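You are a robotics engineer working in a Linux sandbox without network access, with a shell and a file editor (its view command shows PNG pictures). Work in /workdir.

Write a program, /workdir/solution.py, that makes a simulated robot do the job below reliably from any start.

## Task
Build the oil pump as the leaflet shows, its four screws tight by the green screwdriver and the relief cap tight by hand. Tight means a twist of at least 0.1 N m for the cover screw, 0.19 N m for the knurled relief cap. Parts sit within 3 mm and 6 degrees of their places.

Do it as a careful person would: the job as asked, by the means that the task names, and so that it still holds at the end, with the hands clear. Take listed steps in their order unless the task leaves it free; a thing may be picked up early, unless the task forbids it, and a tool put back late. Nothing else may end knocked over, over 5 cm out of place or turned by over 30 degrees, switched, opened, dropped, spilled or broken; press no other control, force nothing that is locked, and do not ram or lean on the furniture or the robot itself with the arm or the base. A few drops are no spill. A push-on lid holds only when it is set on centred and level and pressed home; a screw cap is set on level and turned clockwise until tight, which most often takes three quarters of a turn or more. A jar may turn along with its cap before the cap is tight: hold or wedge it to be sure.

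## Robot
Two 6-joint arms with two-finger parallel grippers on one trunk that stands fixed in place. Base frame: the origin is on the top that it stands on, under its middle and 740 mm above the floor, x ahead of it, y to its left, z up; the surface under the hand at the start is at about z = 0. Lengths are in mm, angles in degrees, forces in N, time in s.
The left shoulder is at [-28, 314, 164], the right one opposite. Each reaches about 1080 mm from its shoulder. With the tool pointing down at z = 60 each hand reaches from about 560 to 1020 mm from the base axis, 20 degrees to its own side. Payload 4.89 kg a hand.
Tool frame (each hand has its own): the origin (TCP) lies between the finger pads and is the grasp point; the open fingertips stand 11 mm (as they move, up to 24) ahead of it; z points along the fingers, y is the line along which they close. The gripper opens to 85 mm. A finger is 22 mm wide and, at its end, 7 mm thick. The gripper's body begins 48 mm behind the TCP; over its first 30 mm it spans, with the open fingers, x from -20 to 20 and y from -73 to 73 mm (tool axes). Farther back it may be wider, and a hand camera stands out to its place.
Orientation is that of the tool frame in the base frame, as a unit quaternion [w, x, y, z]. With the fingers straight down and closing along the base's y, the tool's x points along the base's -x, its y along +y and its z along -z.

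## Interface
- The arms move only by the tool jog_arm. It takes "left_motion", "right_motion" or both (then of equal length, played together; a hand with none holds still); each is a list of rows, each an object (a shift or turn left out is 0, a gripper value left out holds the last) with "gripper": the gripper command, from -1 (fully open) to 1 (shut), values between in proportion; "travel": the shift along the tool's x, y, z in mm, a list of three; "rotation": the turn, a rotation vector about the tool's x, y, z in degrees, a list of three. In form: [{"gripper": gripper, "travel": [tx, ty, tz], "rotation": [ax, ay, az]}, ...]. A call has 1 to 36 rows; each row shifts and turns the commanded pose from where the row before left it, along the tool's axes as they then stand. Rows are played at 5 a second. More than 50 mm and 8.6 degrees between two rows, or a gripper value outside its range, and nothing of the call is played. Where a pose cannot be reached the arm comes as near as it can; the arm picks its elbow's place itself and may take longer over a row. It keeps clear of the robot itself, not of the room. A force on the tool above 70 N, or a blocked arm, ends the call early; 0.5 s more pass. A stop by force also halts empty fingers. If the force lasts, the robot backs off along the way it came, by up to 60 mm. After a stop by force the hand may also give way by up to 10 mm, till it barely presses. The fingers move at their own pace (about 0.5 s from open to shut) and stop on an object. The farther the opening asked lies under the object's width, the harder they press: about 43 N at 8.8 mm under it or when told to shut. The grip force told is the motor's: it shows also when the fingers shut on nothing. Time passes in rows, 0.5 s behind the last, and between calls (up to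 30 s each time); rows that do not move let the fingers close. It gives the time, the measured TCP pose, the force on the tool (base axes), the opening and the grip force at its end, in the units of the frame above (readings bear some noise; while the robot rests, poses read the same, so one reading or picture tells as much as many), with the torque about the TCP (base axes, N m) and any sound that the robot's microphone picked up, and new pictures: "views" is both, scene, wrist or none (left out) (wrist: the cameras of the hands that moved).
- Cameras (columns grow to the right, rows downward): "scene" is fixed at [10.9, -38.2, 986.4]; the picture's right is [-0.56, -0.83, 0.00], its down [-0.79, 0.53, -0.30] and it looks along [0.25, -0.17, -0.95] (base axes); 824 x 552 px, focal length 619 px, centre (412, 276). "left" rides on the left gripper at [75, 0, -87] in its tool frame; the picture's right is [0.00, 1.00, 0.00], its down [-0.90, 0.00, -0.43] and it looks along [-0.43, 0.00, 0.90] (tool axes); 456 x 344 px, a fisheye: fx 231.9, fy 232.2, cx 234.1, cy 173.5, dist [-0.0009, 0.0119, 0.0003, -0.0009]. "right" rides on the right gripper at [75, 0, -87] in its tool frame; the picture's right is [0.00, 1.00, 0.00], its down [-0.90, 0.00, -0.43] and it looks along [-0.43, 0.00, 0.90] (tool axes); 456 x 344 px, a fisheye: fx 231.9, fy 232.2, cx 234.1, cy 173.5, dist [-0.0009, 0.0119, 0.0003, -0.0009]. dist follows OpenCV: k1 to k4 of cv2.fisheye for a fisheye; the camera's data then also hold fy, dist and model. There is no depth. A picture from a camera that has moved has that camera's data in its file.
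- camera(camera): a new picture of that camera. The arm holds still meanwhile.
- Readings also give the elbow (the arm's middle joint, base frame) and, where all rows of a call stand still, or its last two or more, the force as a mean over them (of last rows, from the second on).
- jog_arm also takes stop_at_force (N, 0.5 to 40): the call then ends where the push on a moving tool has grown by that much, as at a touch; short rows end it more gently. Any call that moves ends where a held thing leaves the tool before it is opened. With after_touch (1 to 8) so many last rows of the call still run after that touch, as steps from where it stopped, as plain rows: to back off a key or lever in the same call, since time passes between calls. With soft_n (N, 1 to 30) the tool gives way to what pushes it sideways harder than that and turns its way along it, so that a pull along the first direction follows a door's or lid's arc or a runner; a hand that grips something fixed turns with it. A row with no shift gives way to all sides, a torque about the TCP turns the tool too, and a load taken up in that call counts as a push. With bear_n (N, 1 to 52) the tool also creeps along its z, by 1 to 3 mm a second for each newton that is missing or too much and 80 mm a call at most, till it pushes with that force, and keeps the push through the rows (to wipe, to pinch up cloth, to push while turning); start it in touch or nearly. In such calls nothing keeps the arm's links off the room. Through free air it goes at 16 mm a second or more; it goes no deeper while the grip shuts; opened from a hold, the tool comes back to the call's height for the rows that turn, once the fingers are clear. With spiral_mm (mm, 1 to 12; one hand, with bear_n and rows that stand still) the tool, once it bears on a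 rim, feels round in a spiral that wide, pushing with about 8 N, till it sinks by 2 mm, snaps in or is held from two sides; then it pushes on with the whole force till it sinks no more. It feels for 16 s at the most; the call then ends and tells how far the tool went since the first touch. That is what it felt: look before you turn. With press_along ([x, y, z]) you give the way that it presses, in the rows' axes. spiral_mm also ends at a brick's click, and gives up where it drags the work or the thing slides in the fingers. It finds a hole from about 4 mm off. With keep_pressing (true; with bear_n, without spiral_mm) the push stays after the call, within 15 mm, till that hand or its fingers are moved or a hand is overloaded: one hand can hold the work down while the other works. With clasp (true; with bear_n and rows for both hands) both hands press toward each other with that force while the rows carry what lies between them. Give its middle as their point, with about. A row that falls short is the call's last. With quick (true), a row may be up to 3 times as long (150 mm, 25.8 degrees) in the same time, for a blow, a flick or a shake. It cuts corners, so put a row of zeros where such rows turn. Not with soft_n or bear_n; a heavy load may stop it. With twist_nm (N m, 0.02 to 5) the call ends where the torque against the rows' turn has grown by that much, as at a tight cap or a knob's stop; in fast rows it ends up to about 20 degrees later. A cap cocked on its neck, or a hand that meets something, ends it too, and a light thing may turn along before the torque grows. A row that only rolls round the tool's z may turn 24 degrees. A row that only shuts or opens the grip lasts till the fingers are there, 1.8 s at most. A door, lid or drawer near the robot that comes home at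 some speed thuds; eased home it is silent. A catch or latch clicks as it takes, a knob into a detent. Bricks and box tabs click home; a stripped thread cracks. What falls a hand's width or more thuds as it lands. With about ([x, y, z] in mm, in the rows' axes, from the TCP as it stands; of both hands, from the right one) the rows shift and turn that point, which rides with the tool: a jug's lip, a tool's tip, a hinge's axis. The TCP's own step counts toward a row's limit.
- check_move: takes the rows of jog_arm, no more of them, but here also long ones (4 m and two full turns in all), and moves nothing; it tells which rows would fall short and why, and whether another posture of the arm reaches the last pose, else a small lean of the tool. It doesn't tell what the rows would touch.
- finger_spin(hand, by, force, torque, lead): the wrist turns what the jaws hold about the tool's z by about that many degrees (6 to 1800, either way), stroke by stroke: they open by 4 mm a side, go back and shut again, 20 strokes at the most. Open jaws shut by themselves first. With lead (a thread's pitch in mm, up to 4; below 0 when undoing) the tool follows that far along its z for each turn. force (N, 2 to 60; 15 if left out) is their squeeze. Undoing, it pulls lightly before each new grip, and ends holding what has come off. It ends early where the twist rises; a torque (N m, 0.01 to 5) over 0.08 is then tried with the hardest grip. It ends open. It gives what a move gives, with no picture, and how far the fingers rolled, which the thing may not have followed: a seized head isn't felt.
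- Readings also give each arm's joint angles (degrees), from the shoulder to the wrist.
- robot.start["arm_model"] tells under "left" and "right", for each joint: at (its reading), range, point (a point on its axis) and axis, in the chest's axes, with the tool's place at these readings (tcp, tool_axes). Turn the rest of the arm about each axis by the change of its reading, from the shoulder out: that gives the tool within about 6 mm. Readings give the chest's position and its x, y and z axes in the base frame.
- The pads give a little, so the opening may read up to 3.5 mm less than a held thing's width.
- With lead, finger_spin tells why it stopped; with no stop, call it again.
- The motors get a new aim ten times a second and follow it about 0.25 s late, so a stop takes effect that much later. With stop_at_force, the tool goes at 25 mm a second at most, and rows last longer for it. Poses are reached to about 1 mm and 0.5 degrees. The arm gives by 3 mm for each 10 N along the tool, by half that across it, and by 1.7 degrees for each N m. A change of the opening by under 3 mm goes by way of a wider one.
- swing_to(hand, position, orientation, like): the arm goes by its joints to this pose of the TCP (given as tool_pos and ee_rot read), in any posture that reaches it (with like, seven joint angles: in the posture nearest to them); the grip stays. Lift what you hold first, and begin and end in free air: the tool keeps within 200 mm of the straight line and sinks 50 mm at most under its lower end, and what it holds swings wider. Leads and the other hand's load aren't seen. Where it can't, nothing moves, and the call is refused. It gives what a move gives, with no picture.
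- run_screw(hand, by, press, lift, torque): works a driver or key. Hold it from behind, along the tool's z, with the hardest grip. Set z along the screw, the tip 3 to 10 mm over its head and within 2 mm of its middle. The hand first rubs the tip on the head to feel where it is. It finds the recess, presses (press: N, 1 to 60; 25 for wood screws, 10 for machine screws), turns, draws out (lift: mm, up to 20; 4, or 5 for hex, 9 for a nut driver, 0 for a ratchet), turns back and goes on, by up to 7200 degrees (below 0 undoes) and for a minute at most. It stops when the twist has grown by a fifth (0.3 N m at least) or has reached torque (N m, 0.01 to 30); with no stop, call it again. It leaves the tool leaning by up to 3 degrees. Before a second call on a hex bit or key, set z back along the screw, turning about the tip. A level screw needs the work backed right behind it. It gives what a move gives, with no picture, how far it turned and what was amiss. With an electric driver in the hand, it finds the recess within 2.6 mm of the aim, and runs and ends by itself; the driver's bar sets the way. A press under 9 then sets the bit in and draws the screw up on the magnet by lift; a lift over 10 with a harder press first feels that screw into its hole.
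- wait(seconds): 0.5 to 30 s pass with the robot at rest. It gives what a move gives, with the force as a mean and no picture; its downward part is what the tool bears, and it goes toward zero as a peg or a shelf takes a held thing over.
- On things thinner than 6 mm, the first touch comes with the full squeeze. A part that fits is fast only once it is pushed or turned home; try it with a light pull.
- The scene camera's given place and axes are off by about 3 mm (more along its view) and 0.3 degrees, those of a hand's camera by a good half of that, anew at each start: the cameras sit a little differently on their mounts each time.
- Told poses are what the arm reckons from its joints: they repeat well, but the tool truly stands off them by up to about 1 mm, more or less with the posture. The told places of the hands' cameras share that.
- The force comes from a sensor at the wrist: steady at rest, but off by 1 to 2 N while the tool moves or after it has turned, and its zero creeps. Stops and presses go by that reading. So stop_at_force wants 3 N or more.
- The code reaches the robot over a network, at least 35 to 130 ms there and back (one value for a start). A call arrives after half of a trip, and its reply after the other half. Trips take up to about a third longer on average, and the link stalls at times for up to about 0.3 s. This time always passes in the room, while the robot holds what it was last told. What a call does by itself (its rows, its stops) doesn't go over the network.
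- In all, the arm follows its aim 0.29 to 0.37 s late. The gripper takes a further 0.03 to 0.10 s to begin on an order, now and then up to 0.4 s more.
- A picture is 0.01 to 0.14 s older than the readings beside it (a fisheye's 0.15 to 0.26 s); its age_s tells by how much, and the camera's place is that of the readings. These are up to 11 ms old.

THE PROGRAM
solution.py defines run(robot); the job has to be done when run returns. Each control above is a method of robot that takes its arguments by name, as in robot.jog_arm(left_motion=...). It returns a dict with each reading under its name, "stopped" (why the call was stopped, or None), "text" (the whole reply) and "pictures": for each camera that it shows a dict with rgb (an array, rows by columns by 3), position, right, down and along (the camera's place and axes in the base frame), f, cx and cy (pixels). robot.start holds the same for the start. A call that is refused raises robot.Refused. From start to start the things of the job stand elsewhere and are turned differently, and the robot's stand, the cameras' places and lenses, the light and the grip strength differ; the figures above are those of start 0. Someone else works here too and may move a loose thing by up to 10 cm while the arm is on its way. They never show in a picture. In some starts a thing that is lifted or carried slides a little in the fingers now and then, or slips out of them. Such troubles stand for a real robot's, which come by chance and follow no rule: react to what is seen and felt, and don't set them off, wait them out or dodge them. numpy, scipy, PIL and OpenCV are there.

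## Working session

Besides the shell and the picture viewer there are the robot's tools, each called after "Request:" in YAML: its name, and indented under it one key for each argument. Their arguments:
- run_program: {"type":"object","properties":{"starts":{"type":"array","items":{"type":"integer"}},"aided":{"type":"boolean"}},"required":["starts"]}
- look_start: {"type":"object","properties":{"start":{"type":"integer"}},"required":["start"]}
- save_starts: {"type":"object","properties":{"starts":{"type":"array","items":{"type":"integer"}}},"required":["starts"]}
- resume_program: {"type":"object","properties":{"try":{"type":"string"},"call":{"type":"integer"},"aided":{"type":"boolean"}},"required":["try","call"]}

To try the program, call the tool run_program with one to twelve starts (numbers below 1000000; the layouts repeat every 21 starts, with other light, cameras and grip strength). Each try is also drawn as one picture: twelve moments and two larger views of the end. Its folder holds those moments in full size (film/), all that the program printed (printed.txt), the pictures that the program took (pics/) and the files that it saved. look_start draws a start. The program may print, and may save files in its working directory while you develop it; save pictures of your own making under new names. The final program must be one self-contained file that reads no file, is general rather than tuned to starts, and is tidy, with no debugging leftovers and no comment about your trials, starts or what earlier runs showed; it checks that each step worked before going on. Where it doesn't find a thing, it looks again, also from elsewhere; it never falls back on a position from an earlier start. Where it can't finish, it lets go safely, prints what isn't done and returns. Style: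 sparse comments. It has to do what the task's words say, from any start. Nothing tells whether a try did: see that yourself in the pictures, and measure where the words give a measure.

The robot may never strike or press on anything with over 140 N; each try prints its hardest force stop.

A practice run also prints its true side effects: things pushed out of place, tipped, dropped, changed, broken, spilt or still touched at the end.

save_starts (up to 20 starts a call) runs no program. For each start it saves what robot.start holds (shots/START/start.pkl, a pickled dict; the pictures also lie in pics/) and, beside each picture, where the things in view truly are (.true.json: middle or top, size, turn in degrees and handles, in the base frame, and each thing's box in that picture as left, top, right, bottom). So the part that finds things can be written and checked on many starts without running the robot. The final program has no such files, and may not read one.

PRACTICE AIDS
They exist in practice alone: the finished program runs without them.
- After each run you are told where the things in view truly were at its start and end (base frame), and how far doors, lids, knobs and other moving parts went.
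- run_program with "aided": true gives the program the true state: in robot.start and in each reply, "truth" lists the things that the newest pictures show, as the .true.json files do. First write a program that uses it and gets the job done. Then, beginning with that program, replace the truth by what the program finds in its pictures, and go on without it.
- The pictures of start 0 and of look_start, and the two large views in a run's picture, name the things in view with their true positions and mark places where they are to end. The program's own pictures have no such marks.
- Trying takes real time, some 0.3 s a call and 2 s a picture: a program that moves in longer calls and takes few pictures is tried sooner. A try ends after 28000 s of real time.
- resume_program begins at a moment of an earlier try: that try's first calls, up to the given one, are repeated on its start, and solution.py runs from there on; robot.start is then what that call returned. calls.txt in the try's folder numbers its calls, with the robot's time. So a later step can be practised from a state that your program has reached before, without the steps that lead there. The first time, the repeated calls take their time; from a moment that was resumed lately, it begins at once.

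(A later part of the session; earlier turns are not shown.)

```bash
cd /workdir; cat src/60_handle.py src/65_fit.py
```

```text
# ---------------------------------------------------------------- keeping track of the parts

MAT_CORNERS = np.array([(-290.0, -385), (290, 420)])


def missing(rig, kind):
    return sum(t.kind == kind for t in rig.things) < COUNTS[kind]


def survey(rig):
    """Looks over the whole mat and finds the loose parts afresh."""
    views = survey_views(rig)
    leaflet = next(t for t in rig.things if t.kind == "leaflet")
    leaflet.T = place_leaflet(rig, views)
    for view in views:
        view.backdrop = None
    stale = loose(rig)
    rig.things = [t for t in rig.things if t not in stale]
    discover(rig, views, *(MAT_CORNERS + rig.station[:2, 3]))


def search(rig, point, reach):
    """Finds afresh whatever lies within reach of point."""
    low, high = MAT_CORNERS + rig.station[:2, 3]
    centre, views = np.r_[point[:2], 20], []
    offsets = [(0, 0, 0)] if reach < 70 else [(x, y, 0) for x, y in ((1, 1), (1, -1), (-1, -1), (-1, 1))]
    for spot in centre + 0.5 * reach * np.array(offsets):
        spot[:2] = np.clip(spot[:2], low + 40, high - 40)
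        views = look_round(rig, spot, 180 + 0.5 * reach, 3, views)
    stale = [t for t in loose(rig) if np.abs(t.middle - centre)[:2].max() < reach]
    rig.things = [t for t in rig.things if t not in stale]
    discover(rig, views, np.maximum(centre[:2] - reach - 25, low), np.minimum(centre[:2] + reach + 25, high))


def recover(rig, part, point, reaches=(45, 130)):
    """Looks in widening circles for a part that is not where it should be."""
    rig.things = [t for t in rig.things if t is not part]
    for reach in reaches:
        search(rig, point, reach)
        if not missing(rig, part.kind):
            return
    survey(rig)


def known(rig, kind):
    """The loose parts of a kind; if none is known, they are looked for."""
    if not any(t.kind == kind for t in loose(rig)):
        survey(rig)
    parts = [t for t in loose(rig) if t.kind == kind]
    if not parts:
        raise Setback(f"no {kind} is to be seen")
    return parts


def still_there(rig, view, part):
    """Whether the view shows the part where it was; if so, its place is bettered."""
    others = [t for t in loose(rig) if t is not part]
    seen = match(rig, [view], part.kind, part.middle, 2.5, pose(R=part.T[:3, :3])[None], [lowest(part)], others)
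    if seen.quality < 0.3 * part.quality - 0.1:
        return False
    yaw = 0.01 if upright(part) and part.kind not in PLATES else 1
    fit_edges(part, [view], [0.7, 0.7, 0.01, 0.01, 0.01, yaw], others + fixed(rig))
    return True


# ---------------------------------------------------------------- taking and putting

def withdraw(rig, hand, back=35):
    """Takes an empty hand out along its fingers, and a full one straight up."""
    balls, T = rig.hand_balls(hand), rig.aim[hand]
    if height(T, balls) < 100:
        out = T if rig.load[hand] else T @ shift(z=-back)
        rig.line(hand, out, 12)
        rig.glide(hand, raised(out, balls), 15)


def sink(rig, hand, T, step, force=6):
    """A guarded move to T that makes up for how far the tool stands beside its aim."""
    off = (rig.aim[hand] - rig.tool(hand))[:3, 3] * [1, 1, 0]
    touch = rig.line(hand, pose(off) @ T, step, stop_at_force=force)["stopped"]
    if not touch and not rig.reached(hand, T, 5):
        rig.shun(hand, joints(hand, T)[0])
        raise Setback("the arm holds back")
    return touch


def holding(rig, hand):
    return rig.gap(hand) > 3.0


def carried(rig, hand):
    """The hand's load, at the place where it is now."""
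    part, held = rig.load[hand]
    part.T = rig.tool(hand) @ held
    return part


def grasp(rig, hand, part, grip, width):
    """Shuts the fingers on the part, which they bring into their middle plane."""
    rig.set_opening(hand, 0)
    if not width - 4.5 < rig.gap(hand) < width + 3:
        raise Setback(f"the fingers did not shut on the {part.kind}")
    off = inv(rig.tool(hand)) @ part.T @ grip
    rig.load[hand] = part, shift(off[0, 3], 0, off[2, 3]) @ turn(Y, rotvec(off)[1]) @ inv(grip)


def take(rig, move):
    hand, part = move.hand, move.part
    pick = part.T @ move.hold @ move.grip
    rig.flops.append((hand, pick))
    rig.set_opening(hand, min(rig.opening[hand], move.opening))
    rig.go(hand, raised(pick @ shift(z=-35), gripper_balls(move.opening)), [pick @ shift(z=-35), pick], [part])
    rig.set_opening(hand, move.opening)
    if not still_there(rig, snap(rig, hand), part) and rig.now["time"] > part.found + 30:
        rig.flops.pop()
        recover(rig, part, part.middle)
        raise Setback(f"the {part.kind} is not where it was")
    part.T = part.T @ move.hold
    pick = part.T @ move.grip
    try:
        feeling = thin(part, move.width)
        if sink(rig, hand, pick @ shift(z=-35), 10, 8) or sink(rig, hand, pick @ shift(z=-4 * feeling), 4, 8):
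            raise Setback(f"the fingers met something beside the {part.kind}")
        if feeling and sink(rig, hand, shift(z=-2) @ pick, 0.5, 3.5):
            rig.line(hand, shift(z=0.7) @ rig.tool(hand))
        grasp(rig, hand, part, move.grip, move.width)
    except Setback:
        rig.set_opening(hand, move.opening)
        withdraw(rig, hand)
        recover(rig, part, part.middle)
        raise
    withdraw(rig, hand)
    rig.flops.pop()


def release(rig, hand, width):
    rig.line(hand, rig.tool(hand), 2)
    carried(rig, hand)
    rig.load[hand] = None
    rig.set_opening(hand, width + 7)
    withdraw(rig, hand)


def fingers(rig, hand):
    tip, y = fingertip(rig.gap(hand)), rig.gap(hand) / 2
    return Thing("fingers", rig.tool(hand), [slab(11, 4, tip - 40, tip, 0, side * (y + 4), 0) for side in (-1, 1)]
                 + [slab(20, 70, -90, tip - 40 - 22), *(slab(14, 14, -60, tip - 38, 0, s * (y + 17)) for s in (-1, 1))])


def unmasked(view):
    view = copy.copy(view)
    view.free = np.ones(view.shape, bool)
    return view


def hover(rig, hand, goal):
    """Carries the load to above goal; gives a picture from there."""
    T = goal @ inv(rig.load[hand][1])
    rig.go(hand, raised(T, rig.hand_balls(hand), 100), [T], [t for t in rig.things if t.built or t.kind == "base"])
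    view = snap(rig, hand)
    if not holding(rig, hand):
        raise Setback("the load has slipped out")
    part = carried(rig, hand)
    if part.kind != "driver":
        fit_edges(part, [unmasked(view)], [0.7, 0.2, 0.3, 0.1, 0.2, 0.1], [fingers(rig, hand)], rig.tool(hand))
        rig.load[hand] = part, inv(rig.tool(hand)) @ part.T
    return view


def set_down(rig, hand, goal):
    hover(rig, hand, goal)
    part, held = rig.load[hand]
    T = goal @ inv(held)
    if not sink(rig, hand, shift(z=12) @ T, 5):
        sink(rig, hand, shift(z=-4) @ T, 1.0, 4)
    if not holding(rig, hand):
        raise Setback("the load has slipped out")
    release(rig, hand, rig.gap(hand))
    recover(rig, part, part.middle, (max(45, 0.6 * part.radius), 130))


def free_spots(rig, part):
    """Places on the mat with room round them, apart from each other, the nearest and roomiest first."""
    spots = carry(rig.station, lattice((-190, -300), (150, 260), 20, 12).reshape(-1, 3))
    room = np.min([t.distance(spots) for t in rig.things if t is not part], 0) - part.high[:2].max()
    feet = np.min([norm((spots - SHOULDER * m)[:, :2]) for m in MIRROR.values()], 0) - 110
    cost = norm(spots - part.middle) / 300 + 25 / np.clip(room, 1, 80) + 100 * ((room < 25) | (feet < 60))
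    cost += 60 / np.clip(np.minimum(rig.room_distance(spots + 188 * Z, reach=200), feet), 10, 200)
    chosen = []
    for i in np.argsort(cost):
        if cost[i] < 50 and all(norm(spots[i] - spots[j]) > 50 for j in chosen):
            chosen.append(i)
    return [(cost[i], pose(spots[i] * [1, 1, 0])) for i in chosen]


def resting(part, spot, attitude):
    """The part's pose with its middle over spot, lying on the mat in that attitude."""
    model = Thing(part.kind, pose(R=attitude[:3, :3]))
    return spot @ shift(*-model.middle[:2], -lowest(model)) @ model.T


def restings(kind):
    """The attitudes in which a part may be put down, as (cost, attitude)."""
    usual, *lying = attitudes(kind)
    groups = [usual] + (lying[2:] if kind in GEARS else lying[:1])
    return [(max(5 * i - 4, 0), T) for i, group in enumerate(groups) for T in group[::3 if kind == "driver" else 2]]


def free_places(rig, part, ways, count, distance=0):
    """Poses with room round them, as (cost, pose), on count spots of the mat that are that far away if possible."""
    low, high = MAT_CORNERS + rig.station[:2, 3]
    spine, found = np.linspace(0, part.length, 9)[:, None] * Z, []
    for cost, spot in sorted(free_spots(rig, part), key=lambda spot: norm((spot[1][:3, 3] - part.middle)[:2]) < distance):
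        places = np.array([resting(part, spot, T) for _, T in ways])
        points = np.array([carry(T, spine) for T in places])
        room = [t.distance(points) for t in rig.things if t is not part]
        room += [norm((points - SHOULDER * m)[..., :2]) - 80 for m in MIRROR.values()]
        room.append(np.minimum(points[..., :2] - low, high - points[..., :2]).min(-1))
        good = np.flatnonzero(np.min(room, (0, 2)) > part.high[:2].max() + 8)
        if len(good):
            found.append([(cost + ways[i][0], places[i]) for i in good])
        if len(found) == count:
            break
    return sum(found, [])


def plan_standing(rig, part, goals):
    """A move that stands the part on a free spot from which it can be taken to goals."""
    spots, was = [], part.T
    for cost, T in free_spots(rig, part)[:14]:
        part.T = T
        onward = len(spots) < 5 and plan_move(rig, part, goals, 5.1)
        if onward:
            spots.append((cost + onward.cost, T))
    part.T = was
    return plan_move(rig, part, spots) if spots else None


def regrasp_costs(rig, part, places):
    """What the surest grasp would cost with the part at each of the places."""
    if part.kind == "driver":
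        return np.where(access(rig, "right", places @ HANDLE_GRIP, 33, 50, part, CRUISE + 6) > 3, 0, 20)
    costs = np.full(len(places), 10.0)
    for cost, width, group in itertools.takewhile(lambda group: group[0] < 7, grips(part.kind)):
        for hand, grip in itertools.product(HANDS, group):
            picks = (shift(z=1.5 * (width < 12)) @ places[:, None] @ spins(part.kind, 90) @ grip).reshape(-1, 4, 4)
            rows = from_above(picks, True)
            rows = rows[costs[rows * len(places) // len(picks)] > cost]
            if len(rows):
                costs[rows[access(rig, hand, picks[rows], width, width + 9, part) > 1.2] * len(places) // len(picks)] = cost
    return costs


def plan_laying(rig, part, distance=60):
    """A move that gets the part out into the open, that far away at least, standing or lying."""
    goals = free_places(rig, part, restings(part.kind), 8 if part.kind == "driver" else 3, distance)
    if not goals:
        return None
    tolls, places = zip(*goals)
    return plan_move(rig, part, list(zip(tolls + regrasp_costs(rig, part, np.array(places)), places)), step=5)


def plan_clearing(rig, part):
    """A move that takes a neighbour out of the way."""
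    near = [t for t in loose(rig) if t is not part and t.kind != "driver" and gap_to(part, [t]) < 70]
    for other in sorted(near, key=lambda t: gap_to(part, [t]))[:3]:
        move = plan_laying(rig, other, 170)
        if move:
            return move
    return None


def put_aside(rig, hand):
    """Sets the load down on the mat: standing, lying, or else as the grip allows."""
    part, held = carried(rig, hand), rig.load[hand][1]
    width = rig.gap(hand)
    slants = [turn(Y, 76), turn(Y, 64)] if part.kind == "driver" else [part.T]
    makeshifts = [(20 + 5 * i, turn(Z, a) @ T) for i, T in enumerate(slants) for a in range(0, 360, 30)]
    places = sorted(free_places(rig, part, restings(part.kind) + makeshifts, 12), key=lambda place: place[0])
    for _, T in places:
        targets = T @ spins(part.kind)
        targets = targets[from_above(targets @ inv(held), True)]
        spare = access(rig, hand, shift(z=width < 12) @ targets @ inv(held), width, width + 7, part) if len(targets) else [0]
        if max(spare) > 0.3:
            return set_down(rig, hand, targets[np.argmax(spare)])
    raise Setback(f"no room to put the {part.kind} down")


def tidy_up(rig):
    """After a setback: sets down any part in the hands, and looks for whatever has fallen."""
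    fallen = []
    for hand in HANDS:
        if rig.load[hand] and not holding(rig, hand):
            fallen.append(carried(rig, hand))
            rig.load[hand] = None
            rig.things = [t for t in rig.things if t not in fallen]
        withdraw(rig, hand)
        if rig.load[hand] and not wielded(rig, hand):
            put_aside(rig, hand)
    for part in fallen:
        recover(rig, part, part.middle, (130,))


# ---------------------------------------------------------------- fitting parts

# Where a part belongs; the height of its foot when it may first touch; at which heights it may be let go.
Seat = collections.namedtuple("Seat", "kind x y z entry releases")
PUMP = ([Seat("dowel", 0, y, 16.5, 28, [16.5]) for y in (45, -45)]
        + [Seat("housing", 0, 0, 28, 57.5, [28]), Seat("drive", 0, 16, 17.5, 35, [17.5]),
           Seat("idler", 0, -16, 17.5, 35, [17.5]), Seat("cover", 0, 0, 46, 84.5, [46]),
           Seat("bush", 0, 16, 47, 84.5, [47]), Seat("bush", 0, -16, 47, 68.5, [47])]
        + [Seat("screw", x, y, 27.3, 58, [28, 33]) for x, y in SCREW_SEATS])
VALVE = [Seat("piston", 0, -92, 22, 52, [43, 47.5]), Seat("spring", 0, -92, 44, 52, [44, 47.5]),
         Seat("cap", 0, -92, 44.5, 55, [44.5])]


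def sight_station(rig, view):
    """The station's pose as this view shows it."""
    built = [t for t in rig.things if t.built]
    mark = Thing("base", rig.station)
    fit_edges(mark, [view], [1, 1, 0.01, 0.01, 0.01, 0.01], built)
    return mark.T


def about(point, degrees):
    return pose(point) @ turn(Z, degrees) @ pose(-point)


def bear(rig, hand, force, twist=0.0, rows=5, **options):
    """Presses down, turning the load to and fro about its axis by twist."""
    T = rig.aim[hand]
    swings = np.sin(np.linspace(0, 2 * np.pi, 21)[1:]) * twist
    poses = [about(carried(rig, hand).middle, a) @ T for a in swings] if twist else [T] * rows
    return rig.play(hand, poses, bear_n=force, press_along=(-T[2, :3]).tolist(), **options)


def push_home(rig, hand, seat, goal):
    """Lowers the load into its seat, feeling for the way in wherever it catches."""
    T, level = goal @ inv(rig.load[hand][1]), goal[2, 3] - rig.station[2, 3]
    above, beyond = seat.entry - level, 2.0 * (level < seat.z + 1.5)

    def short():
        return rig.tool(hand)[2, 3] - T[2, 3]

    caught = sink(rig, hand, shift(z=above + 9) @ T, 5) or sink(rig, hand, shift(z=above + 3) @ T, 1.5)
    remedies, meshings = [], [12, -24] * (seat.kind == "idler")
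    for _ in range(16):
        if not caught:
            sink(rig, hand, shift(z=-beyond) @ T, 1.2)
        before = short()
        # A part that has slid in the fingers bottoms a little early.
        if before < np.clip(above - 3, 1.5, 6) or not holding(rig, hand):
            astray = norm((carried(rig, hand).T - goal)[:2, 3]) > (6 if seat.kind == "screw" else 3.2)
            return holding(rig, hand) and not astray
        if meshings and before > above - 4:
            rig.glide(hand, shift(z=above + 4) @ T, 3)
            T = about(goal[:3, 3], meshings.pop(0)) @ T
            rig.glide(hand, shift(z=above + 4) @ T, 3)
            caught = False
            continue
        twists = [{"twist": 18}] * (seat.kind == "idler") + [{"twist": 1.5}] * (seat.kind in PLATES)
        remedies = remedies or [{}, *twists, {"spiral_mm": 3}, {"spiral_mm": 6}, None]
        remedy = remedies.pop(0)
        if remedy is None:
            break
        bear(rig, hand, 11, **remedy)
        caught = short() > before - 3
        if not caught:
            remedies = []
            if "spiral_mm" in remedy:
                T = pose([*rig.tool(hand)[:2, 3], T[2, 3]], rig.tool(hand)[:3, :3])
    return False


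def reach_over(rig, part, opening, level, hands=HANDS, leans=(0,)):
    """Brings an empty hand over the part; gives it and its pose with the lowest edge of the fingers at level."""
    yaws = (90, 270) if part.kind in PLATES else range(0, 360, 15)
    balls = gripper_balls(opening)
    for lean, hand in itertools.product(leans, hands):
        tips = turn(Y, lean) @ DOWN @ shift(x=11 * np.sign(lean) * (abs(lean) > 5), z=-fingertip(opening))
        tools = np.array([pose([*part.T[:2, 3], level]) @ turn(Z, yaw) @ tips for yaw in yaws])
        spare = spare_room(rig, hand, [(tools, balls), (shift(z=40) @ tools, balls)], [part])
        cost = norm((joints(hand, tools) - rig.q(hand)) * SWEEP) - 5 * np.minimum(spare, 8)
        T = tools[np.where(spare > 0.5, cost, np.inf).argmin()]
        if spare.max() > 0.5 and rig.way_for(hand, [T], [part]):
            rig.go(hand, raised(T, balls, max(level, part.T[2, 3] + part.length) + 16), [T], [part])
            rig.set_opening(hand, opening)
            return hand, T
    raise Setback(f"the hand cannot get over the {part.kind}")


def stands_proud(rig, part, hands=HANDS):
    """Feels by how much the top of a built part stands above where it should, after pressing it home."""
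    opening = max(2 * part.solids[-1, 3] - 9, 0)
    hand, T = reach_over(rig, part, opening, part.T[2, 3] + part.length, hands, (0, 8, -8, 16, -16, 26, -26))
    sink(rig, hand, shift(z=-5) @ T, 1.5, 4)
    if rig.tool(hand)[2, 3] > T[2, 3] + 1.2:
        bear(rig, hand, 18, rows=8)
    proud = rig.tool(hand)[2, 3] - T[2, 3]
    withdraw(rig, hand, 15)
    return proud


def next_move(rig, seat):
    """A move toward filling the seat, and whether it ends there."""
    room = Thing("room", rig.station, [slab(29, 54, 29, 100), rod(16, 44, 100, y=-92)])
    intruders = [t for t in loose(rig) if gap_to(t, [room]) < 3]
    clearing = cheapest(plan_laying(rig, part) for part in intruders)
    if clearing:
        return clearing, False
    goals = [(1.5 * i, rig.station @ shift(seat.x, seat.y, z)) for i, z in enumerate(seat.releases)]
    parts = known(rig, seat.kind)
    move = cheapest(plan_move(rig, part, goals, 10) for part in parts)
    # Pressed home in a grip from the side, a part may swivel between the pads.
    doubt = 4 * (move is not None and angle(move.grip[:3, 2], -Z) > 40)
    if move and move.cost + doubt < 6:
        return move, True
    detour = cheapest(plan_standing(rig, part, goals) for part in parts)
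    if move and not (detour and detour.cost < move.cost + doubt + 1):
        return move, True
    detour = detour or cheapest(plan_laying(rig, p) for p in parts) or cheapest(plan_clearing(rig, p) for p in parts)
    if not detour:
        survey(rig)
        raise Setback(f"the {seat.kind} cannot be reached")
    return detour, False


def install(rig, seat):
    """Finds a part for the seat and builds it in, or brings it a step nearer to that."""
    move, direct = next_move(rig, seat)
    hand, part = move.hand, move.part
    take(rig, move)
    if not direct:
        set_down(rig, hand, move.goal)
        return False
    home = rig.station @ shift(seat.x, seat.y, seat.z)
    try:
        view = hover(rig, hand, move.goal)
        if not push_home(rig, hand, seat, sight_station(rig, view) @ inv(rig.station) @ move.goal):
            raise Setback(f"the {seat.kind} does not go in")
    except Setback:
        # A part that slips out right over its seat may drop into it.
        if holding(rig, hand) or norm((carried(rig, hand).T - home)[:2, 3]) > 8:
            raise
    slipped = not holding(rig, hand)
    release(rig, hand, move.width)
    if slipped and seat.kind == "piston":
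        recover(rig, part, home[:3, 3], (130,))
        if not missing(rig, "piston"):
            raise Setback("the piston has slipped out")
        rig.things.append(part)
    part.T, part.built = home, True
    # The piston is out of the fingers' reach; the spring's height vouches for it.
    proud = 0 if seat.kind == "piston" else stands_proud(rig, part, (hand, OTHER[hand]))
    if abs(proud) > 2.8:
        part.T, part.built, part.found = shift(z=proud) @ part.T, False, np.inf
        if proud < 0 or slipped:
            recover(rig, part, part.middle, (130,))
        raise Setback(f"the {seat.kind} is not in its seat")
    return True


def tighten_cap(rig):
    cap = next(t for t in rig.things if t.kind == "cap" and t.built)
    hand, T = reach_over(rig, cap, 42, cap.T[2, 3] + 21, leans=(0, 1, -1, 2, -2, 3, -3))
    if sink(rig, hand, T, 3):
        raise Setback("the fingers do not get round the cap")
    for _ in range(5):
        reply = rig.work(hand, rig.robot.finger_spin(hand=hand, by=720, force=25, torque=0.35, lead=1.5))
        if reply["stopped"]:
            break
    withdraw(rig, hand)
    cap.T = rig.station @ shift(VALVE[-1].x, VALVE[-1].y, VALVE[-1].z - 4.2)
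    return "twist" in (reply["stopped"] or "") and stands_proud(rig, cap) < 1.5
```

```bash
cd /workdir; cat src/70_driver.py src/75_run.py; cat dev/log.py dev/lg.py dev/clean.py mk.sh; cat /tmp/c1.py /tmp/c2.py /tmp/t3.py
```

```text
# ---------------------------------------------------------------- the screwdriver

def side_grip(from_tip, width, depth):
    return pose((depth - fingertip(width), 0, from_tip), np.column_stack([Z, -Y, X]))


# The right hand lifts the driver by its handle; the left holds it by the collar while the right changes its grip.
HANDLE_GRIP = side_grip(170, 33, 10)
COLLAR_GRIP = turn(Z, 90) @ side_grip(114, 25, 8) @ turn(Z, 180)
REAR_GRIP = shift(z=148 + fingertip(33)) @ DOWN @ turn(Z, 180)
GAUGE_POSE = COLLAR_GRIP @ shift(x=35, z=-55)
BACK_OFF = shift(z=-85)
MEETINGS = np.array([pose(p) @ turn(Z, 186) for p in (
    (280, -300, 190), (280, -260, 190), (250, -260, 230), (280, -260, 230), (250, -260, 190))])
HEAD_LOOSE, HEAD_TIGHT = 67.5, 61.7


def wielded(rig, hand):
    """Whether the hand holds the driver in one of its working grips."""
    part, held = rig.load[hand]
    working = (HANDLE_GRIP, REAR_GRIP) if hand == "right" else (COLLAR_GRIP,)
    return part.kind == "driver" and any(norm((G @ held)[:3, 3]) < 45 and norm(rotvec(G @ held)) < 20 for G in working)


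def held_from_behind(rig):
    return rig.load["right"] and abs(rig.load["right"][1][2, 2]) > 0.7


def plan_fetching(rig, driver):
    rolls = np.array([turn(Z, a) for a in (0, 8, -8, 16, -16)])
    picks = driver.T @ rolls @ HANDLE_GRIP
    for opening in (50, 43):
        spare = access(rig, "right", picks, 33, opening, driver, rise=CRUISE + 6)
        if spare.max() > 0.8 and rig.way_for("right", [picks[spare.argmax()]], [driver], opening):
            cost = np.where(spare > 0.8, 3 / (1 + np.abs(spare)) + mistrust(rig, "right", picks) + 0.2 * np.arange(5), 99)
            return Move(0, driver, "right", 33, opening, HANDLE_GRIP, rolls[cost.argmin()], None)
    return None


def fetch_driver(rig):
    """Takes the driver by its handle; where the right hand cannot, the driver or a neighbour is moved first."""
    plans = (plan_clearing, plan_laying) if rig.driver_home is None else (plan_laying, plan_clearing)
    for _ in range(4):
        driver = max(known(rig, "driver"), key=lambda t: t.quality)
        move = plan_fetching(rig, driver) or plans[0](rig, driver) or plans[1](rig, driver)
        if not move:
            break
        try:
            take(rig, move)
        finally:
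            if rig.load[move.hand] and move.part is driver and rig.driver_home is None:
                rig.driver_home = driver.T
        if move.goal is None:
            return
        set_down(rig, move.hand, move.goal)
    survey(rig)
    raise Setback("the driver cannot be reached")


def go_to_meeting(rig):
    """Holds the driver upright where both hands can get at it."""
    holder = "right" if rig.load["right"] else "left"
    driver, held = rig.load[holder]
    poses = {"right": [HANDLE_GRIP, HANDLE_GRIP @ BACK_OFF, REAR_GRIP, REAR_GRIP @ BACK_OFF],
             "left": [COLLAR_GRIP, COLLAR_GRIP @ BACK_OFF, GAUGE_POSE]}
    checks = {h: [(MEETINGS @ G, rig.hand_balls(h, 60, (driver, inv(G)))) for G in poses[h]] for h in HANDS}
    spare = np.minimum(*(spare_room(rig, h, checks[h]) for h in HANDS))
    rig.meeting = np.argmax(np.minimum(spare, 15) - [9 * rig.missed_meetings[i] for i in range(len(spare))])
    rig.go(holder, MEETINGS[rig.meeting] @ inv(held))


def sight_driver(rig, hand):
    """Corrects the driver's pose in the other hand by a picture from this one."""
    holder = OTHER[hand]
    view, driver = unmasked(snap(rig, hand)), carried(rig, holder)
    if not holding(rig, holder):
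        raise Setback("the driver has slipped out")
    others = [fingers(rig, side) for side in HANDS]
    pivot = rig.tool(holder) @ shift(z=fingertip(rig.gap(holder)) - 12)
    steps = list(itertools.product(range(-8, 9, 2), range(-12, 13, 2), np.arange(-9, 9.1, 1)))
    moves = np.array([pivot @ shift(x, 0, z) @ turn(Y, a) @ inv(pivot) for x, z, a in steps])
    driver.T = moves[np.argmax(support(driver, view, moves, others) - 0.003 * norm(np.array(steps)))] @ driver.T
    fit_edges(driver, [view], [2, 0.01, 2, 0.01, 2, 0.01], others, pivot)
    rig.load[holder] = driver, inv(rig.tool(holder)) @ driver.T


def face_driver(rig, hand, grip, opening):
    """Brings an empty hand to where it can go in for that grip, while the other one holds still."""
    T = carried(rig, OTHER[hand]).T @ grip @ BACK_OFF
    rig.set_opening(hand, opening)
    if norm((T - rig.tool(hand))[:3, 3]) < 70 and norm(rotvec(inv(T) @ rig.tool(hand))) < 15:
        rig.glide(hand, T)
    elif not rig.travel(hand, joints(hand, T)[0], 400):
        rig.missed_meetings[rig.meeting] += 1
        raise Setback("no free way to the driver")
    if grip is not REAR_GRIP:
        sight_driver(rig, hand)


def hand_over(rig, hand, grip, width):
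    """The hand takes the driver from the other one."""
    giver = OTHER[hand]
    face_driver(rig, hand, grip, width + 27)
    driver = rig.load[giver][0]
    try:
        rig.glide(hand, driver.T @ grip @ shift(z=-65), 10)
        if sink(rig, hand, driver.T @ grip, 4):
            raise Setback("the fingers met the driver")
        grasp(rig, hand, driver, grip, width)
    except Setback:
        giver = hand
        raise
    finally:
        rig.load[giver] = None
        rig.set_opening(giver, 60)
        rig.line(giver, rig.aim[giver] @ BACK_OFF, 15)
    rig.glide(hand, MEETINGS[rig.meeting] @ inv(rig.load[hand][1]), 10)


def roll_to(rig, hand, roll):
    way = roll - rig.q(hand)[5]
    rig.run_to(hand, [rig.aim[hand] @ turn(Z, a) for a in np.linspace(0, way, int(abs(way) / 8) + 2)[1:]])


def gauge_tip(rig):
    """Measures how the driver sits in the right hand, turning it before the left camera; tells if it sits true."""
    face_driver(rig, "left", COLLAR_GRIP, 85)
    driver, held = rig.load["right"]
    rig.glide("left", driver.T @ GAUGE_POSE)
    facing, shots = rig.q("right")[5], []
    for roll in (-135, -45, 45, 135):
        roll_to(rig, "right", roll)
        shots.append((unmasked(snap(rig, "left")), rig.tool("right")))
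    roll_to(rig, "right", facing)
    shaft = Thing("driver", pose(), SHAPES["driver"][:3])
    for width in (5, 4, 3, 2, 2, 2):
        fits = []
        for view, tool in shots:
            shaft.T = tool @ held
            fit_edges(shaft, [view], [3, 3, 3, 2, 2, 0.01], frame=shaft.T, widths=(width, width, 2, 1.5, 1.2, 1))
            off = inv(held) @ inv(tool) @ shaft.T
            fits.append([*off[:3, 3], *rotvec(off)])
        held = held @ nudge(np.mean(fits, 0) * [1.5, 1.5, 1, 1.5, 1.5, 0])
    rig.load["right"] = driver, held
    tip = (REAR_GRIP @ held)[:3, 3]
    return norm(tip[:2]) < 3.5 and abs(tip[2]) < 6


def wield_driver(rig):
    """Gets the driver into the right hand, held true from behind, and learns where its tip is."""
    if not any(rig.load.values()):
        fetch_driver(rig)
    go_to_meeting(rig)
    true = held_from_behind(rig) and gauge_tip(rig)
    for _ in range(2):
        if not true:
            if rig.load["right"]:
                hand_over(rig, "left", COLLAR_GRIP, 25)
            hand_over(rig, "right", REAR_GRIP, 33)
            true = gauge_tip(rig)
    rig.park("left")


def return_driver(rig):
    if held_from_behind(rig) or rig.load["left"]:
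        go_to_meeting(rig)
        if rig.load["right"]:
            hand_over(rig, "left", COLLAR_GRIP, 25)
        hand_over(rig, "right", HANDLE_GRIP, 33)
        sight_driver(rig, "left")
        rig.park("left")
    if not rig.load["right"]:
        fetch_driver(rig)
    set_down(rig, "right", rig.driver_home)
    driver, home = known(rig, "driver")[0], Thing("driver", rig.driver_home)
    return norm(driver.middle - home.middle) < 30 and angle(driver.axis, home.axis) < 18


def screwing_pose(rig, tip):
    """The most upright tool pose that puts the driver's tip there and leaves the arm room to turn and sway."""
    def leaning(lean):
        return np.array([turn(Z, a) @ turn(Y, lean) @ turn(Z, -a) for a in range(0, 360, 30 if lean else 360)])

    rolls = np.array([turn(Z, a) @ DOWN @ pose(-rig.load["right"][1][:3, 3]) for a in range(0, 360, 20)])
    options = []
    for lean in (0, 1.5, 2.5, 3.5, 4.5):
        for L in leaning(lean):
            q = joints("right", pose(tip) @ L @ leaning(1.5)[::2, None] @ rolls)
            spare = np.sort(rig.clearance("right", q, gripper_balls(33), other=None).reshape(-1, len(rolls)))[:, 2].min()
            options.append((min(spare, 3) - lean + 0.01 * spare, L))
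        if max(worth for worth, _ in options) >= 3 - lean:
            break
    tools = pose(tip) @ max(options, key=lambda option: option[0])[1] @ rolls
    return tools[np.nan_to_num(np.abs(joints("right", tools)[:, 5] + 10), nan=999).argmin()]


def tighten_screw(rig, x, y, attempt):
    def tip():
        return carry(inv(station), carried(rig, "right").T[:3, 3]) - [x, y, 0]

    wield_driver(rig)
    head = np.array([x, y, HEAD_LOOSE])
    T = screwing_pose(rig, carry(rig.station, head))
    station = sight_station(rig, hover(rig, "right", T @ rig.load["right"][1]))
    aside = carry(turn(Z, 120 * attempt), 1.0 * X) * (attempt > 1)
    T = pose(carry(station, head) - carry(rig.station, head) + aside) @ T
    if not sink(rig, "right", shift(z=12) @ T, 4):
        sink(rig, "right", shift(z=-10) @ T, 1.2, 4)
    stopped = "the bit has missed the head"
    if HEAD_TIGHT - 2.5 < tip()[2] < HEAD_LOOSE + 6:
        rig.line("right", shift(z=tip()[2] - HEAD_LOOSE + 6) @ T, 3)
        for _ in range(6):
            stopped = rig.work("right", rig.robot.run_screw(hand="right", by=3600, press=10, lift=4, torque=0.25))["stopped"]
            if stopped or norm(tip()[:2]) > 7:
                break
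    # A driver that has slid up in the fingers makes the head seem lower than it is.
    home = -12 < tip()[2] - HEAD_TIGHT < 2.2 and norm(tip()[:2]) < 8
    withdraw(rig, "right")
    if not (home and "twist" in (stopped or "")):
        raise Setback("the screw is not known to be tight: " + (stopped or "the driver has shifted"))
    return True


# ---------------------------------------------------------------- the job

def find_station(rig):
    pictures = rig.robot.start["pictures"]
    views = [View(rig, pictures[name], name if name in HANDS else None) for name in pictures]
    rig.station, plain = guess_station(views)
    for hand in HANDS * 2:
        if plain < 1500:
            rig.glide(hand, shift(z=60) @ rig.aim[hand] @ turn(Z, -40))
            views.append(snap(rig, hand))
            rig.station, plain = guess_station(views)
    rig.things[2:] = [Thing(kind, rig.station) for kind in ("base", "gear rack", "pin rack", "neighbour")]
    rig.things += [Thing("leaflet", rig.station @ shift(*at) @ LEAN) for at in ((185, -25), (227.5, 525))]
    rough = rig.station
    calibrate(rig, [view for hand in HANDS for view in look_round(rig, carry(rough, [0, 0, 28]), 200, 4, hands=[hand])])
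    for thing in rig.things[2:]:
        thing.T = rig.station @ inv(rough) @ thing.T
    survey(rig)
    return True


def steps():
    """The job as (name, action) pairs; an action takes the rig and the attempt's number, and tells if it is done."""
    def fitting(seats):
        return [(f"fit the {s.kind} at ({s.x}, {s.y})", lambda rig, _, s=s: install(rig, s)) for s in seats]

    screws = [(f"tighten the screw at {xy}", lambda rig, n, xy=xy: tighten_screw(rig, *xy, n)) for xy in SCREW_SEATS]
    return ([("find the pump base and the parts", lambda rig, _: find_station(rig))] + fitting(PUMP) + screws
            + [("put the screwdriver back", lambda rig, _: return_driver(rig))] + fitting(VALVE)
            + [("tighten the cap", lambda rig, _: tighten_cap(rig))])


def persist(rig, action, tries=10):
    """Repeats an action until it is done, tidying up after each setback."""
    upset = False
    for attempt in range(tries):
        try:
            if upset:
                tidy_up(rig)
                upset = False
            if action(rig, attempt):
                return True
        except (Setback, rig.robot.Refused, ArithmeticError, LookupError, ValueError, cv2.error) as trouble:
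            print("setback:", trouble)
            upset = True
    return False


def stand_down(rig, attempt):
    """Empties the hands and takes them clear of the work."""
    tidy_up(rig)
    for hand in HANDS:
        if rig.load[hand] and attempt < 2:
            return_driver(rig)
        elif rig.load[hand]:
            put_aside(rig, hand)
    return all([rig.park(hand) for hand in HANDS])


def run(robot):
    rig, todo = Rig(robot), steps()
    while todo and persist(rig, todo[0][1]):
        todo.pop(0)
    persist(rig, stand_down, 4)
    print("not done: " + "; ".join(name for name, _ in todo) if todo else "the pump is built")


import re,pickle,time,sys,traceback,zlib
np.set_printoptions(precision=1,suppress=True,linewidth=220)
NAMES={'dowel pin':'dowel','gear housing':'housing','long-shafted drive gear':'drive','black idler gear':'idler','pump cover':'cover','bronze bush':'bush','relief piston':'piston','relief spring':'spring','cover screw':'screw','knurled relief cap':'cap','green cross screwdriver':'driver'}
LOG=[];T00=time.time();RIG=[]
def state(rig):
    return dict(now={k:v for k,v in rig.now.items() if k not in('pictures','truth')},station=rig.station,mount=dict(rig.mount),opening=dict(rig.opening),aim=dict(rig.aim),
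      things=[(t.kind,t.T.copy(),t.built,getattr(t,'quality',0)) for t in rig.things],home=rig.driver_home,call=NC[0],
      load={h:l and (rig.things.index(l[0]) if l[0] in rig.things else -1,l[1].copy()) for h,l in rig.load.items()})
def snap(rig,hand):
    rig.read(rig.robot.wait(seconds=0.5)); o=rig.robot.camera(camera=hand); p=o['pictures'][hand]; rig.truth=o.get('truth')
    tag=sys._getframe(1).f_code.co_name
    if tag=='look': tag='/'.join(f.name for f in traceback.extract_stack()[-6:-3] if not f.name.startswith(('<','w')))
    with open('log.pkl','ab') as f: pickle.dump(dict(pic=p,hand=hand,truth=rig.truth,tag=tag,**state(rig)),f)
    LOG.append(tag)
    return View(rig,p,hand)
def true_of(rig,kind,near):
    c=[t for t in (getattr(rig,'truth',None) or []) if NAMES.get(t['name'])==kind]
    if not c: return 'unseen'
    t=min(c,key=lambda t:norm(t['centre']-near)); return 'true-belief %s tilt %s'%(t['centre']-near,t['tilt'])
def note(rig,*a):
    with open('trace.txt','a') as f: print('[%d p%d c%d]'%(rig.now['time'],len(LOG),NC[0]),*a,file=f)
_print=print
def print(*a,**k):
    if RIG and not k:
        STREAK[0]+=1
        if STREAK[0]>6: raise KeyboardInterrupt
    if RIG and not k: note(RIG[0],'!!',*a); a=('[%d]'%RIG[0].now['time'],)+tuple(str(x)[:110] for x in a)
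    _print(*a,**k)
NC=[0];STREAK=[0]
_persist=persist
def persist(*a,**k):
    STREAK[0]=0;return _persist(*a,**k)
def traced(name,after=None,before=None):
    f=globals()[name]
    def w(*a,**k):
        if before: before(*a,**k)
        r=f(*a,**k)
        if after: after(r,*a,**k)
        return r
    globals()[name]=w
def count_calls(robot):
    for n in('jog_arm','camera','wait','run_screw','finger_spin','swing_to','check_move'):
        def mk(f):
            def g(*a,**k): NC[0]+=1; return f(*a,**k)
            return g
        setattr(robot,n,mk(getattr(robot,n)))
_init=Rig.__init__
def _i(self,robot):
    if hasattr(robot,'jog_arm'): count_calls(robot)
    _init(self,robot); RIG[:]=[self]
Rig.__init__=_i
def extra(rig):
    out=[l for l in rig.now['text'].split('\n') if not l.startswith(('left','right','chest','time','stops so','head pan'))]
    return '; '.join(re.sub(r'stopped in row (\d+) \(\w+ hand\)',r'row \1',l).split('; the commanded')[0].replace('the force on the tool changed by as much as was asked','touch') for l in out)
def rel(rig,p): return carry(inv(rig.station),p)
def load_at(rig,h): return rel(rig,(rig.tool(h)@rig.load[h][1])[:3,3]) if rig.load[h] else 'tool %s'%rel(rig,rig.tool(h)[:3,3])
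def held6(rig,h,g):
    o=g@rig.load[h][1]; return o[:3,3],rotvec(o)
def held_off(rig,h):
    if not rig.load[h]: return ''
    return min((held6(rig,h,g) for g in(HANDLE_GRIP,COLLAR_GRIP,REAR_GRIP)),key=lambda o:norm(o[0]))
traced('take',before=lambda rig,m:note(rig,'TAKE',m.part.kind,rel(rig,m.part.middle),'tilt %d'%angle(m.part.axis,Z),m.hand,'cost %.1f w%d/%d pitch %d'%(m.cost,m.width,m.opening,angle(m.grip[:3,2],-Z)),'to',m.goal is not None and rel(rig,m.goal[:3,3]),m.goal is not None and int(angle(m.goal[:3,2],Z))))
traced('still_there',lambda r,rig,v,p:note(rig,'  there',r,true_of(rig,p.kind,p.middle)))
traced('grasp',lambda r,rig,h,p,g,w:note(rig,'  gap',rig.gap(h),'off',(rig.load[h][1]@g)[:3,3]))
traced('hover',lambda r,rig,h,g:note(rig,'  hover',rig.load[h][0].kind,'gap',rig.gap(h),true_of(rig,rig.load[h][0].kind,rig.load[h][0].middle)))
traced('sight_station',lambda r,rig,v:note(rig,'  station',(inv(rig.station)@r)[:3,3]))
traced('sink',lambda r,rig,h,T,*a,**k:(r or rig.load[h] and a[0]<1.3) and note(rig,'  sink',load_at(rig,h),extra(rig)))
traced('bear',lambda r,rig,h,*a,**k:note(rig,'  bear',a,k,load_at(rig,h),extra(rig)))
traced('stands_proud',lambda r,rig,p,*a:note(rig,'  proud',p.kind,'%.1f'%r))
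traced('install',lambda r,rig,s:r and note(rig,'DONE',s.kind))
traced('search',lambda r,rig,p,reach:note(rig,'searched',rel(rig,p),reach,[(t.kind,rel(rig,t.middle).round().tolist(),int(angle(t.axis,Z)),round(float(t.quality),2)) for t in loose(rig) if t.found==rig.now['time']]))
traced('survey',lambda r,rig:note(rig,'survey',rig.station[:3,3],'extra',dict(collections.Counter(t.kind for t in rig.things if t.kind in COUNTS)-collections.Counter(COUNTS)),'missing',dict(collections.Counter(COUNTS)-collections.Counter(t.kind for t in rig.things)),'real %d'%(time.time()-T00)))
traced('sight_driver',lambda r,rig,h:note(rig,'  sighted by',h,held_off(rig,OTHER[h]),true_of(rig,'driver',rig.load[OTHER[h]][0].middle)))
traced('hand_over',lambda r,rig,h,*a:note(rig,'HANDED to',h,held_off(rig,h),rig.gap(h)))
traced('gauge_tip',lambda r,rig:note(rig,'GAUGED',r,held_off(rig,'right')))
traced('screwing_pose',lambda r,rig,tip:note(rig,'SCREW',rel(rig,tip),'lean %.1f'%angle(r[:3,2],-Z),joints('right',r)[0]))
traced('tighten_screw',lambda r,rig,*a:note(rig,'TIGHT',a))
traced('return_driver',lambda r,rig:note(rig,'RETURNED',r))
traced('tighten_cap',lambda r,rig:note(rig,'CAP',r))
_work=Rig.work
def _w(self,h,reply):
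    _work(self,h,reply); note(self,'  work',load_at(self,h),'lean %.1f q6 %d gap %.1f'%(angle(self.tool(h)[:3,2],-Z),self.q(h)[5],self.gap(h)),extra(self)); return reply
Rig.work=_w
_follow=Rig.follow
def _f(self,h,path):
    ok=_follow(self,h,path)
    if not ok: note(self,'BALKED',h,extra(self),self.q(h),np.round(path[-1]),self.q(OTHER[h]))
    return ok
Rig.follow=_f
_run=run
def run(robot):
    try: _run(robot)
    except KeyboardInterrupt: _print('aborted')
    except Exception: _print(traceback.format_exc()[-900:])
    note(RIG[0],'END real %d'%(time.time()-T00))
import sys,time,pickle,glob;sys.path.insert(0,'/workdir/dev')
from data import *
g=load('/workdir/dev/exp.py');globals().update(g);np.set_printoptions(precision=1,suppress=True,linewidth=200)
cv2.setNumThreads(1)
def log(run):
    out=[]
    with open(f'/workdir/runs/{run}/log.pkl','rb') as f:
        while True:
            try: out.append(pickle.load(f))
            except EOFError: return out
def rig_of(l):
    r=Rig(Still(l['now']));r.station=l['station'];r.mount=l['mount'];r.things=[];r.opening=l['opening'];r.aim=l['aim']
    for k,T,b,q in l['things']:
        t=Thing(k,T);t.built=b;t.quality=q;t.found=0;r.things.append(t)
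    r.load={h:x and (r.things[x[0]],x[1]) for h,x in l['load'].items()}
    return r
def view_of(l,r=None):
    r=r or rig_of(l);v=View(r,l['pic'],l['hand']);v.raw=l['pic']['rgb'];v.truth=l['truth'];v.tag=l['tag'];return v
def true_near(l,kind,p):
    c=[t for t in truth_things(l['truth'] or []) if t.kind==kind]
    return min(c,key=lambda t:norm(t.middle-p)) if c else None
"""rebuild views from the pics of a clean run"""
exec(open('/workdir/dev/lg.py').read())
import json,os
CAMT=pose(CAMERA,np.column_stack([Y,np.cross(GAZE,Y),GAZE]))
def clean_log(run,station):
    fs=sorted(glob.glob(f'/workdir/runs/{run}/pics/*_*.png'),key=lambda f:int(os.path.basename(f).split('_')[0]))
    out=[];state={h:links(h,PARKS[h][0])[0][0] for h in HANDS}
    for f in fs:
        n,h=os.path.basename(f)[:-4].split('_')
        if int(n)==0: continue
        pic=json.load(open(f[:-3]+'json'));pic['rgb']=cv2.imread(f)[...,::-1].copy()
        R=Rotation.from_matrix(np.column_stack([pic[k] for k in('right','down','along')])).as_matrix()
        state={**{h:links(h,PARKS[h][0] if h=='left' else PARKS[h][3])[0][0] for h in HANDS},h:pose(pic['position'],R)@inv(CAMT)}
        now={'time':0}
        for s in HANDS:
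            T=state[s];x,y,z,w=Rotation.from_matrix(T[:3,:3]).as_quat()
            now.update({s+'_ee_rot':[w,x,y,z],s+'_tool_pos':T[:3,3],s+'_finger_gap':85,s+'_joint angles':np.insert(np.nan_to_num(joints(s,T)[0]),2,0)})
        out.append(dict(n=int(n),pic=pic,hand=h,now=now,truth=None,tag='',station=shift(*station),mount={s:pose() for s in HANDS},opening={},aim={},things=[],load=dict.fromkeys(HANDS)))
    r=rig_of(out[0]);vs=[view_of(l) for l in out[:8]];calibrate(r,vs)
    things=[('trunk',pose()),('pole',POLE.T)]+[(k,r.station) for k in('base','gear rack','pin rack','neighbour')]+[('leaflet',r.station@shift(*at)@LEAN) for at in((228,-10),(227.5,525))]
    for l in out: l.update(station=r.station,mount=r.mount,things=[(k,T,False,0) for k,T in things])
    return out
def build(r,n):
    for s in (PUMP+VALVE)[:n]:
        t=Thing(s.kind,r.station@shift(s.x,s.y,s.z));t.built=True;r.things.append(t)
def sheet_of(vs,things,centre=None,half=60,s=4):
    ims=[overlay(g,v,things,centre,half=half,s=s) for v in vs[:6]];ims+=[ims[0]*0]*(6-len(ims))
    cv2.imwrite('/tmp/o.png',np.vstack([np.hstack(ims[:3]),np.hstack(ims[3:6])])[...,::-1])
CASES={41:('032_start41',(300,-537),5,(314,360),'cover'),47:('032_start47',(300,-487),1,(208,240),'dowel'),50:('032_start50',(300,-587),12,(701,740),'driver')}
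def case(n,span=None):
    run,st,nb,sp,kind=CASES[n];span=span or sp
    f=f'/tmp/clean{n}.pkl'
    if not os.path.exists(f): pickle.dump(clean_log(run,st),open(f,'wb'))
    L=[l for l in pickle.load(open(f,'rb')) if span[0]<=l['n']<span[1]]
    r=rig_of(L[-1]);build(r,nb)
    return r,[view_of(l) for l in L],kind
#!/bin/bash
# experiment build: library + dev logging + given body
cd /workdir; cat src/[1-7]*.py dev/log.py $1 > solution.py; python3 -c "import ast;ast.parse(open('solution.py').read())"
exec(open('/workdir/dev/clean.py').read())
for n in map(int,sys.argv[1:]):
    r,vs,kind=case(n);print(n,len(vs),r.station[:3,3])
    c=r.station[:2,3]+([0,330] if n==50 else 0)
    t=time.time();discover(r,vs,c-155,c+155)
    for p in loose(r): print('  ',p.kind,p.middle,int(angle(p.axis,Z)),'%.2f'%p.quality)
    print(time.time()-t)
    ps=[p for p in loose(r) if p.kind==kind]
    if ps: sheet_of(best_views(vs,ps[0].middle),ps,half=80,s=3)
exec(open('/workdir/dev/clean.py').read())
def on_top(rig,views,kind):
    level=support_levels(rig,rig.station[:3,3],0)[-1]
    hub=rig.station@shift(z=level)
    near=best_views(views,hub[:3,3],8)
    spots=carry(pose(R=hub[:3,:3]),lattice((-30,-55),(30.1,55.1),1.5).reshape(-1,3))
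    moves=np.array([pose(p) for p in spots]);res=[]
    for T in [pose()]+[turn(Z,a)@turn(Y,90) for a in range(0,180,7)]:
        part=Thing(kind,pose());part.T=shift(z=level)@resting(part,hub@shift(z=-level),T)
        S=np.array([support(part,v,moves) for v in near]);s=S.mean(0)
        i=s.argmax();res.append((s[i],int(heading(T[:3,2])),int(angle(T[:3,2],Z)),spots[i],S[:,i]*100,moves[i]@part.T))
    res.sort(key=lambda r:-r[0]);return res,near
for n,span,kinds in ((47,None,('dowel','piston')),(47,(240,360),('dowel',)),(47,(1,160),('dowel','piston')),(41,(1,150),('dowel','piston')),(50,(704,860),('dowel','piston'))):
  r,vs,kind=case(n,span)
  for kind in kinds:
    t=time.time();res,near=on_top(r,vs,kind);print(n,span,kind,len(near),time.time()-t)
    for x in res[:3]+res[8:9]:print('   %.3f'%x[0],*x[1:5])
    if n==47 and span is None and kind=='dowel': sheet_of(near,[Thing(kind,res[0][-1])],half=40,s=6)
import sys;sys.path.insert(0,'/workdir/dev')
from lg import *
def test(L,sel):
    r=rig_of(L[sel[-1]]);ls=[L[i] for i in sel]
    nxt=rig_of(L[min(sel[-1]+1,len(L)-1)]);r.station=nxt.station;r.mount=nxt.mount;r.things=[t for t in fixed(nxt) if not t.built]+[t for t in r.things if t.built]
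    vs=[view_of(l) for l in ls]
    for v in vs: v.T=v.told@r.mount[v.hand]
    om=g['missing'];pass
    t0=time.time();discover(r,vs,*(MAT_CORNERS+r.station[:2,3]));g['missing']=om
    C=collections.Counter(t.kind for t in r.things if t.kind in COUNTS)
    print('  extra',dict(C-collections.Counter(COUNTS)),'missing',dict(collections.Counter(COUNTS)-C),'%.0fs'%(time.time()-t0))
    tr=[t for l in ls for t in truth_things(l['truth'] or [])]
    for t in loose(r):
        d=min([norm(t.middle-u.middle) for u in tr if u.kind==t.kind],default=999)
        if d>5: print('   WRONG',t.kind,carry(inv(r.station),t.middle),int(angle(t.axis,Z)),'%.2f'%t.quality,int(d))
for run in sys.argv[1:]:
    L=log(run);groups=[]
    for i,l in enumerate(L):
        if 'survey' in l['tag']:
            if groups and groups[-1][-1]==i-1: groups[-1].append(i)
            else: groups.append([i])
    for sel in groups[:1]:
        print(run,sel[0],len(sel));test(L,sel)
```

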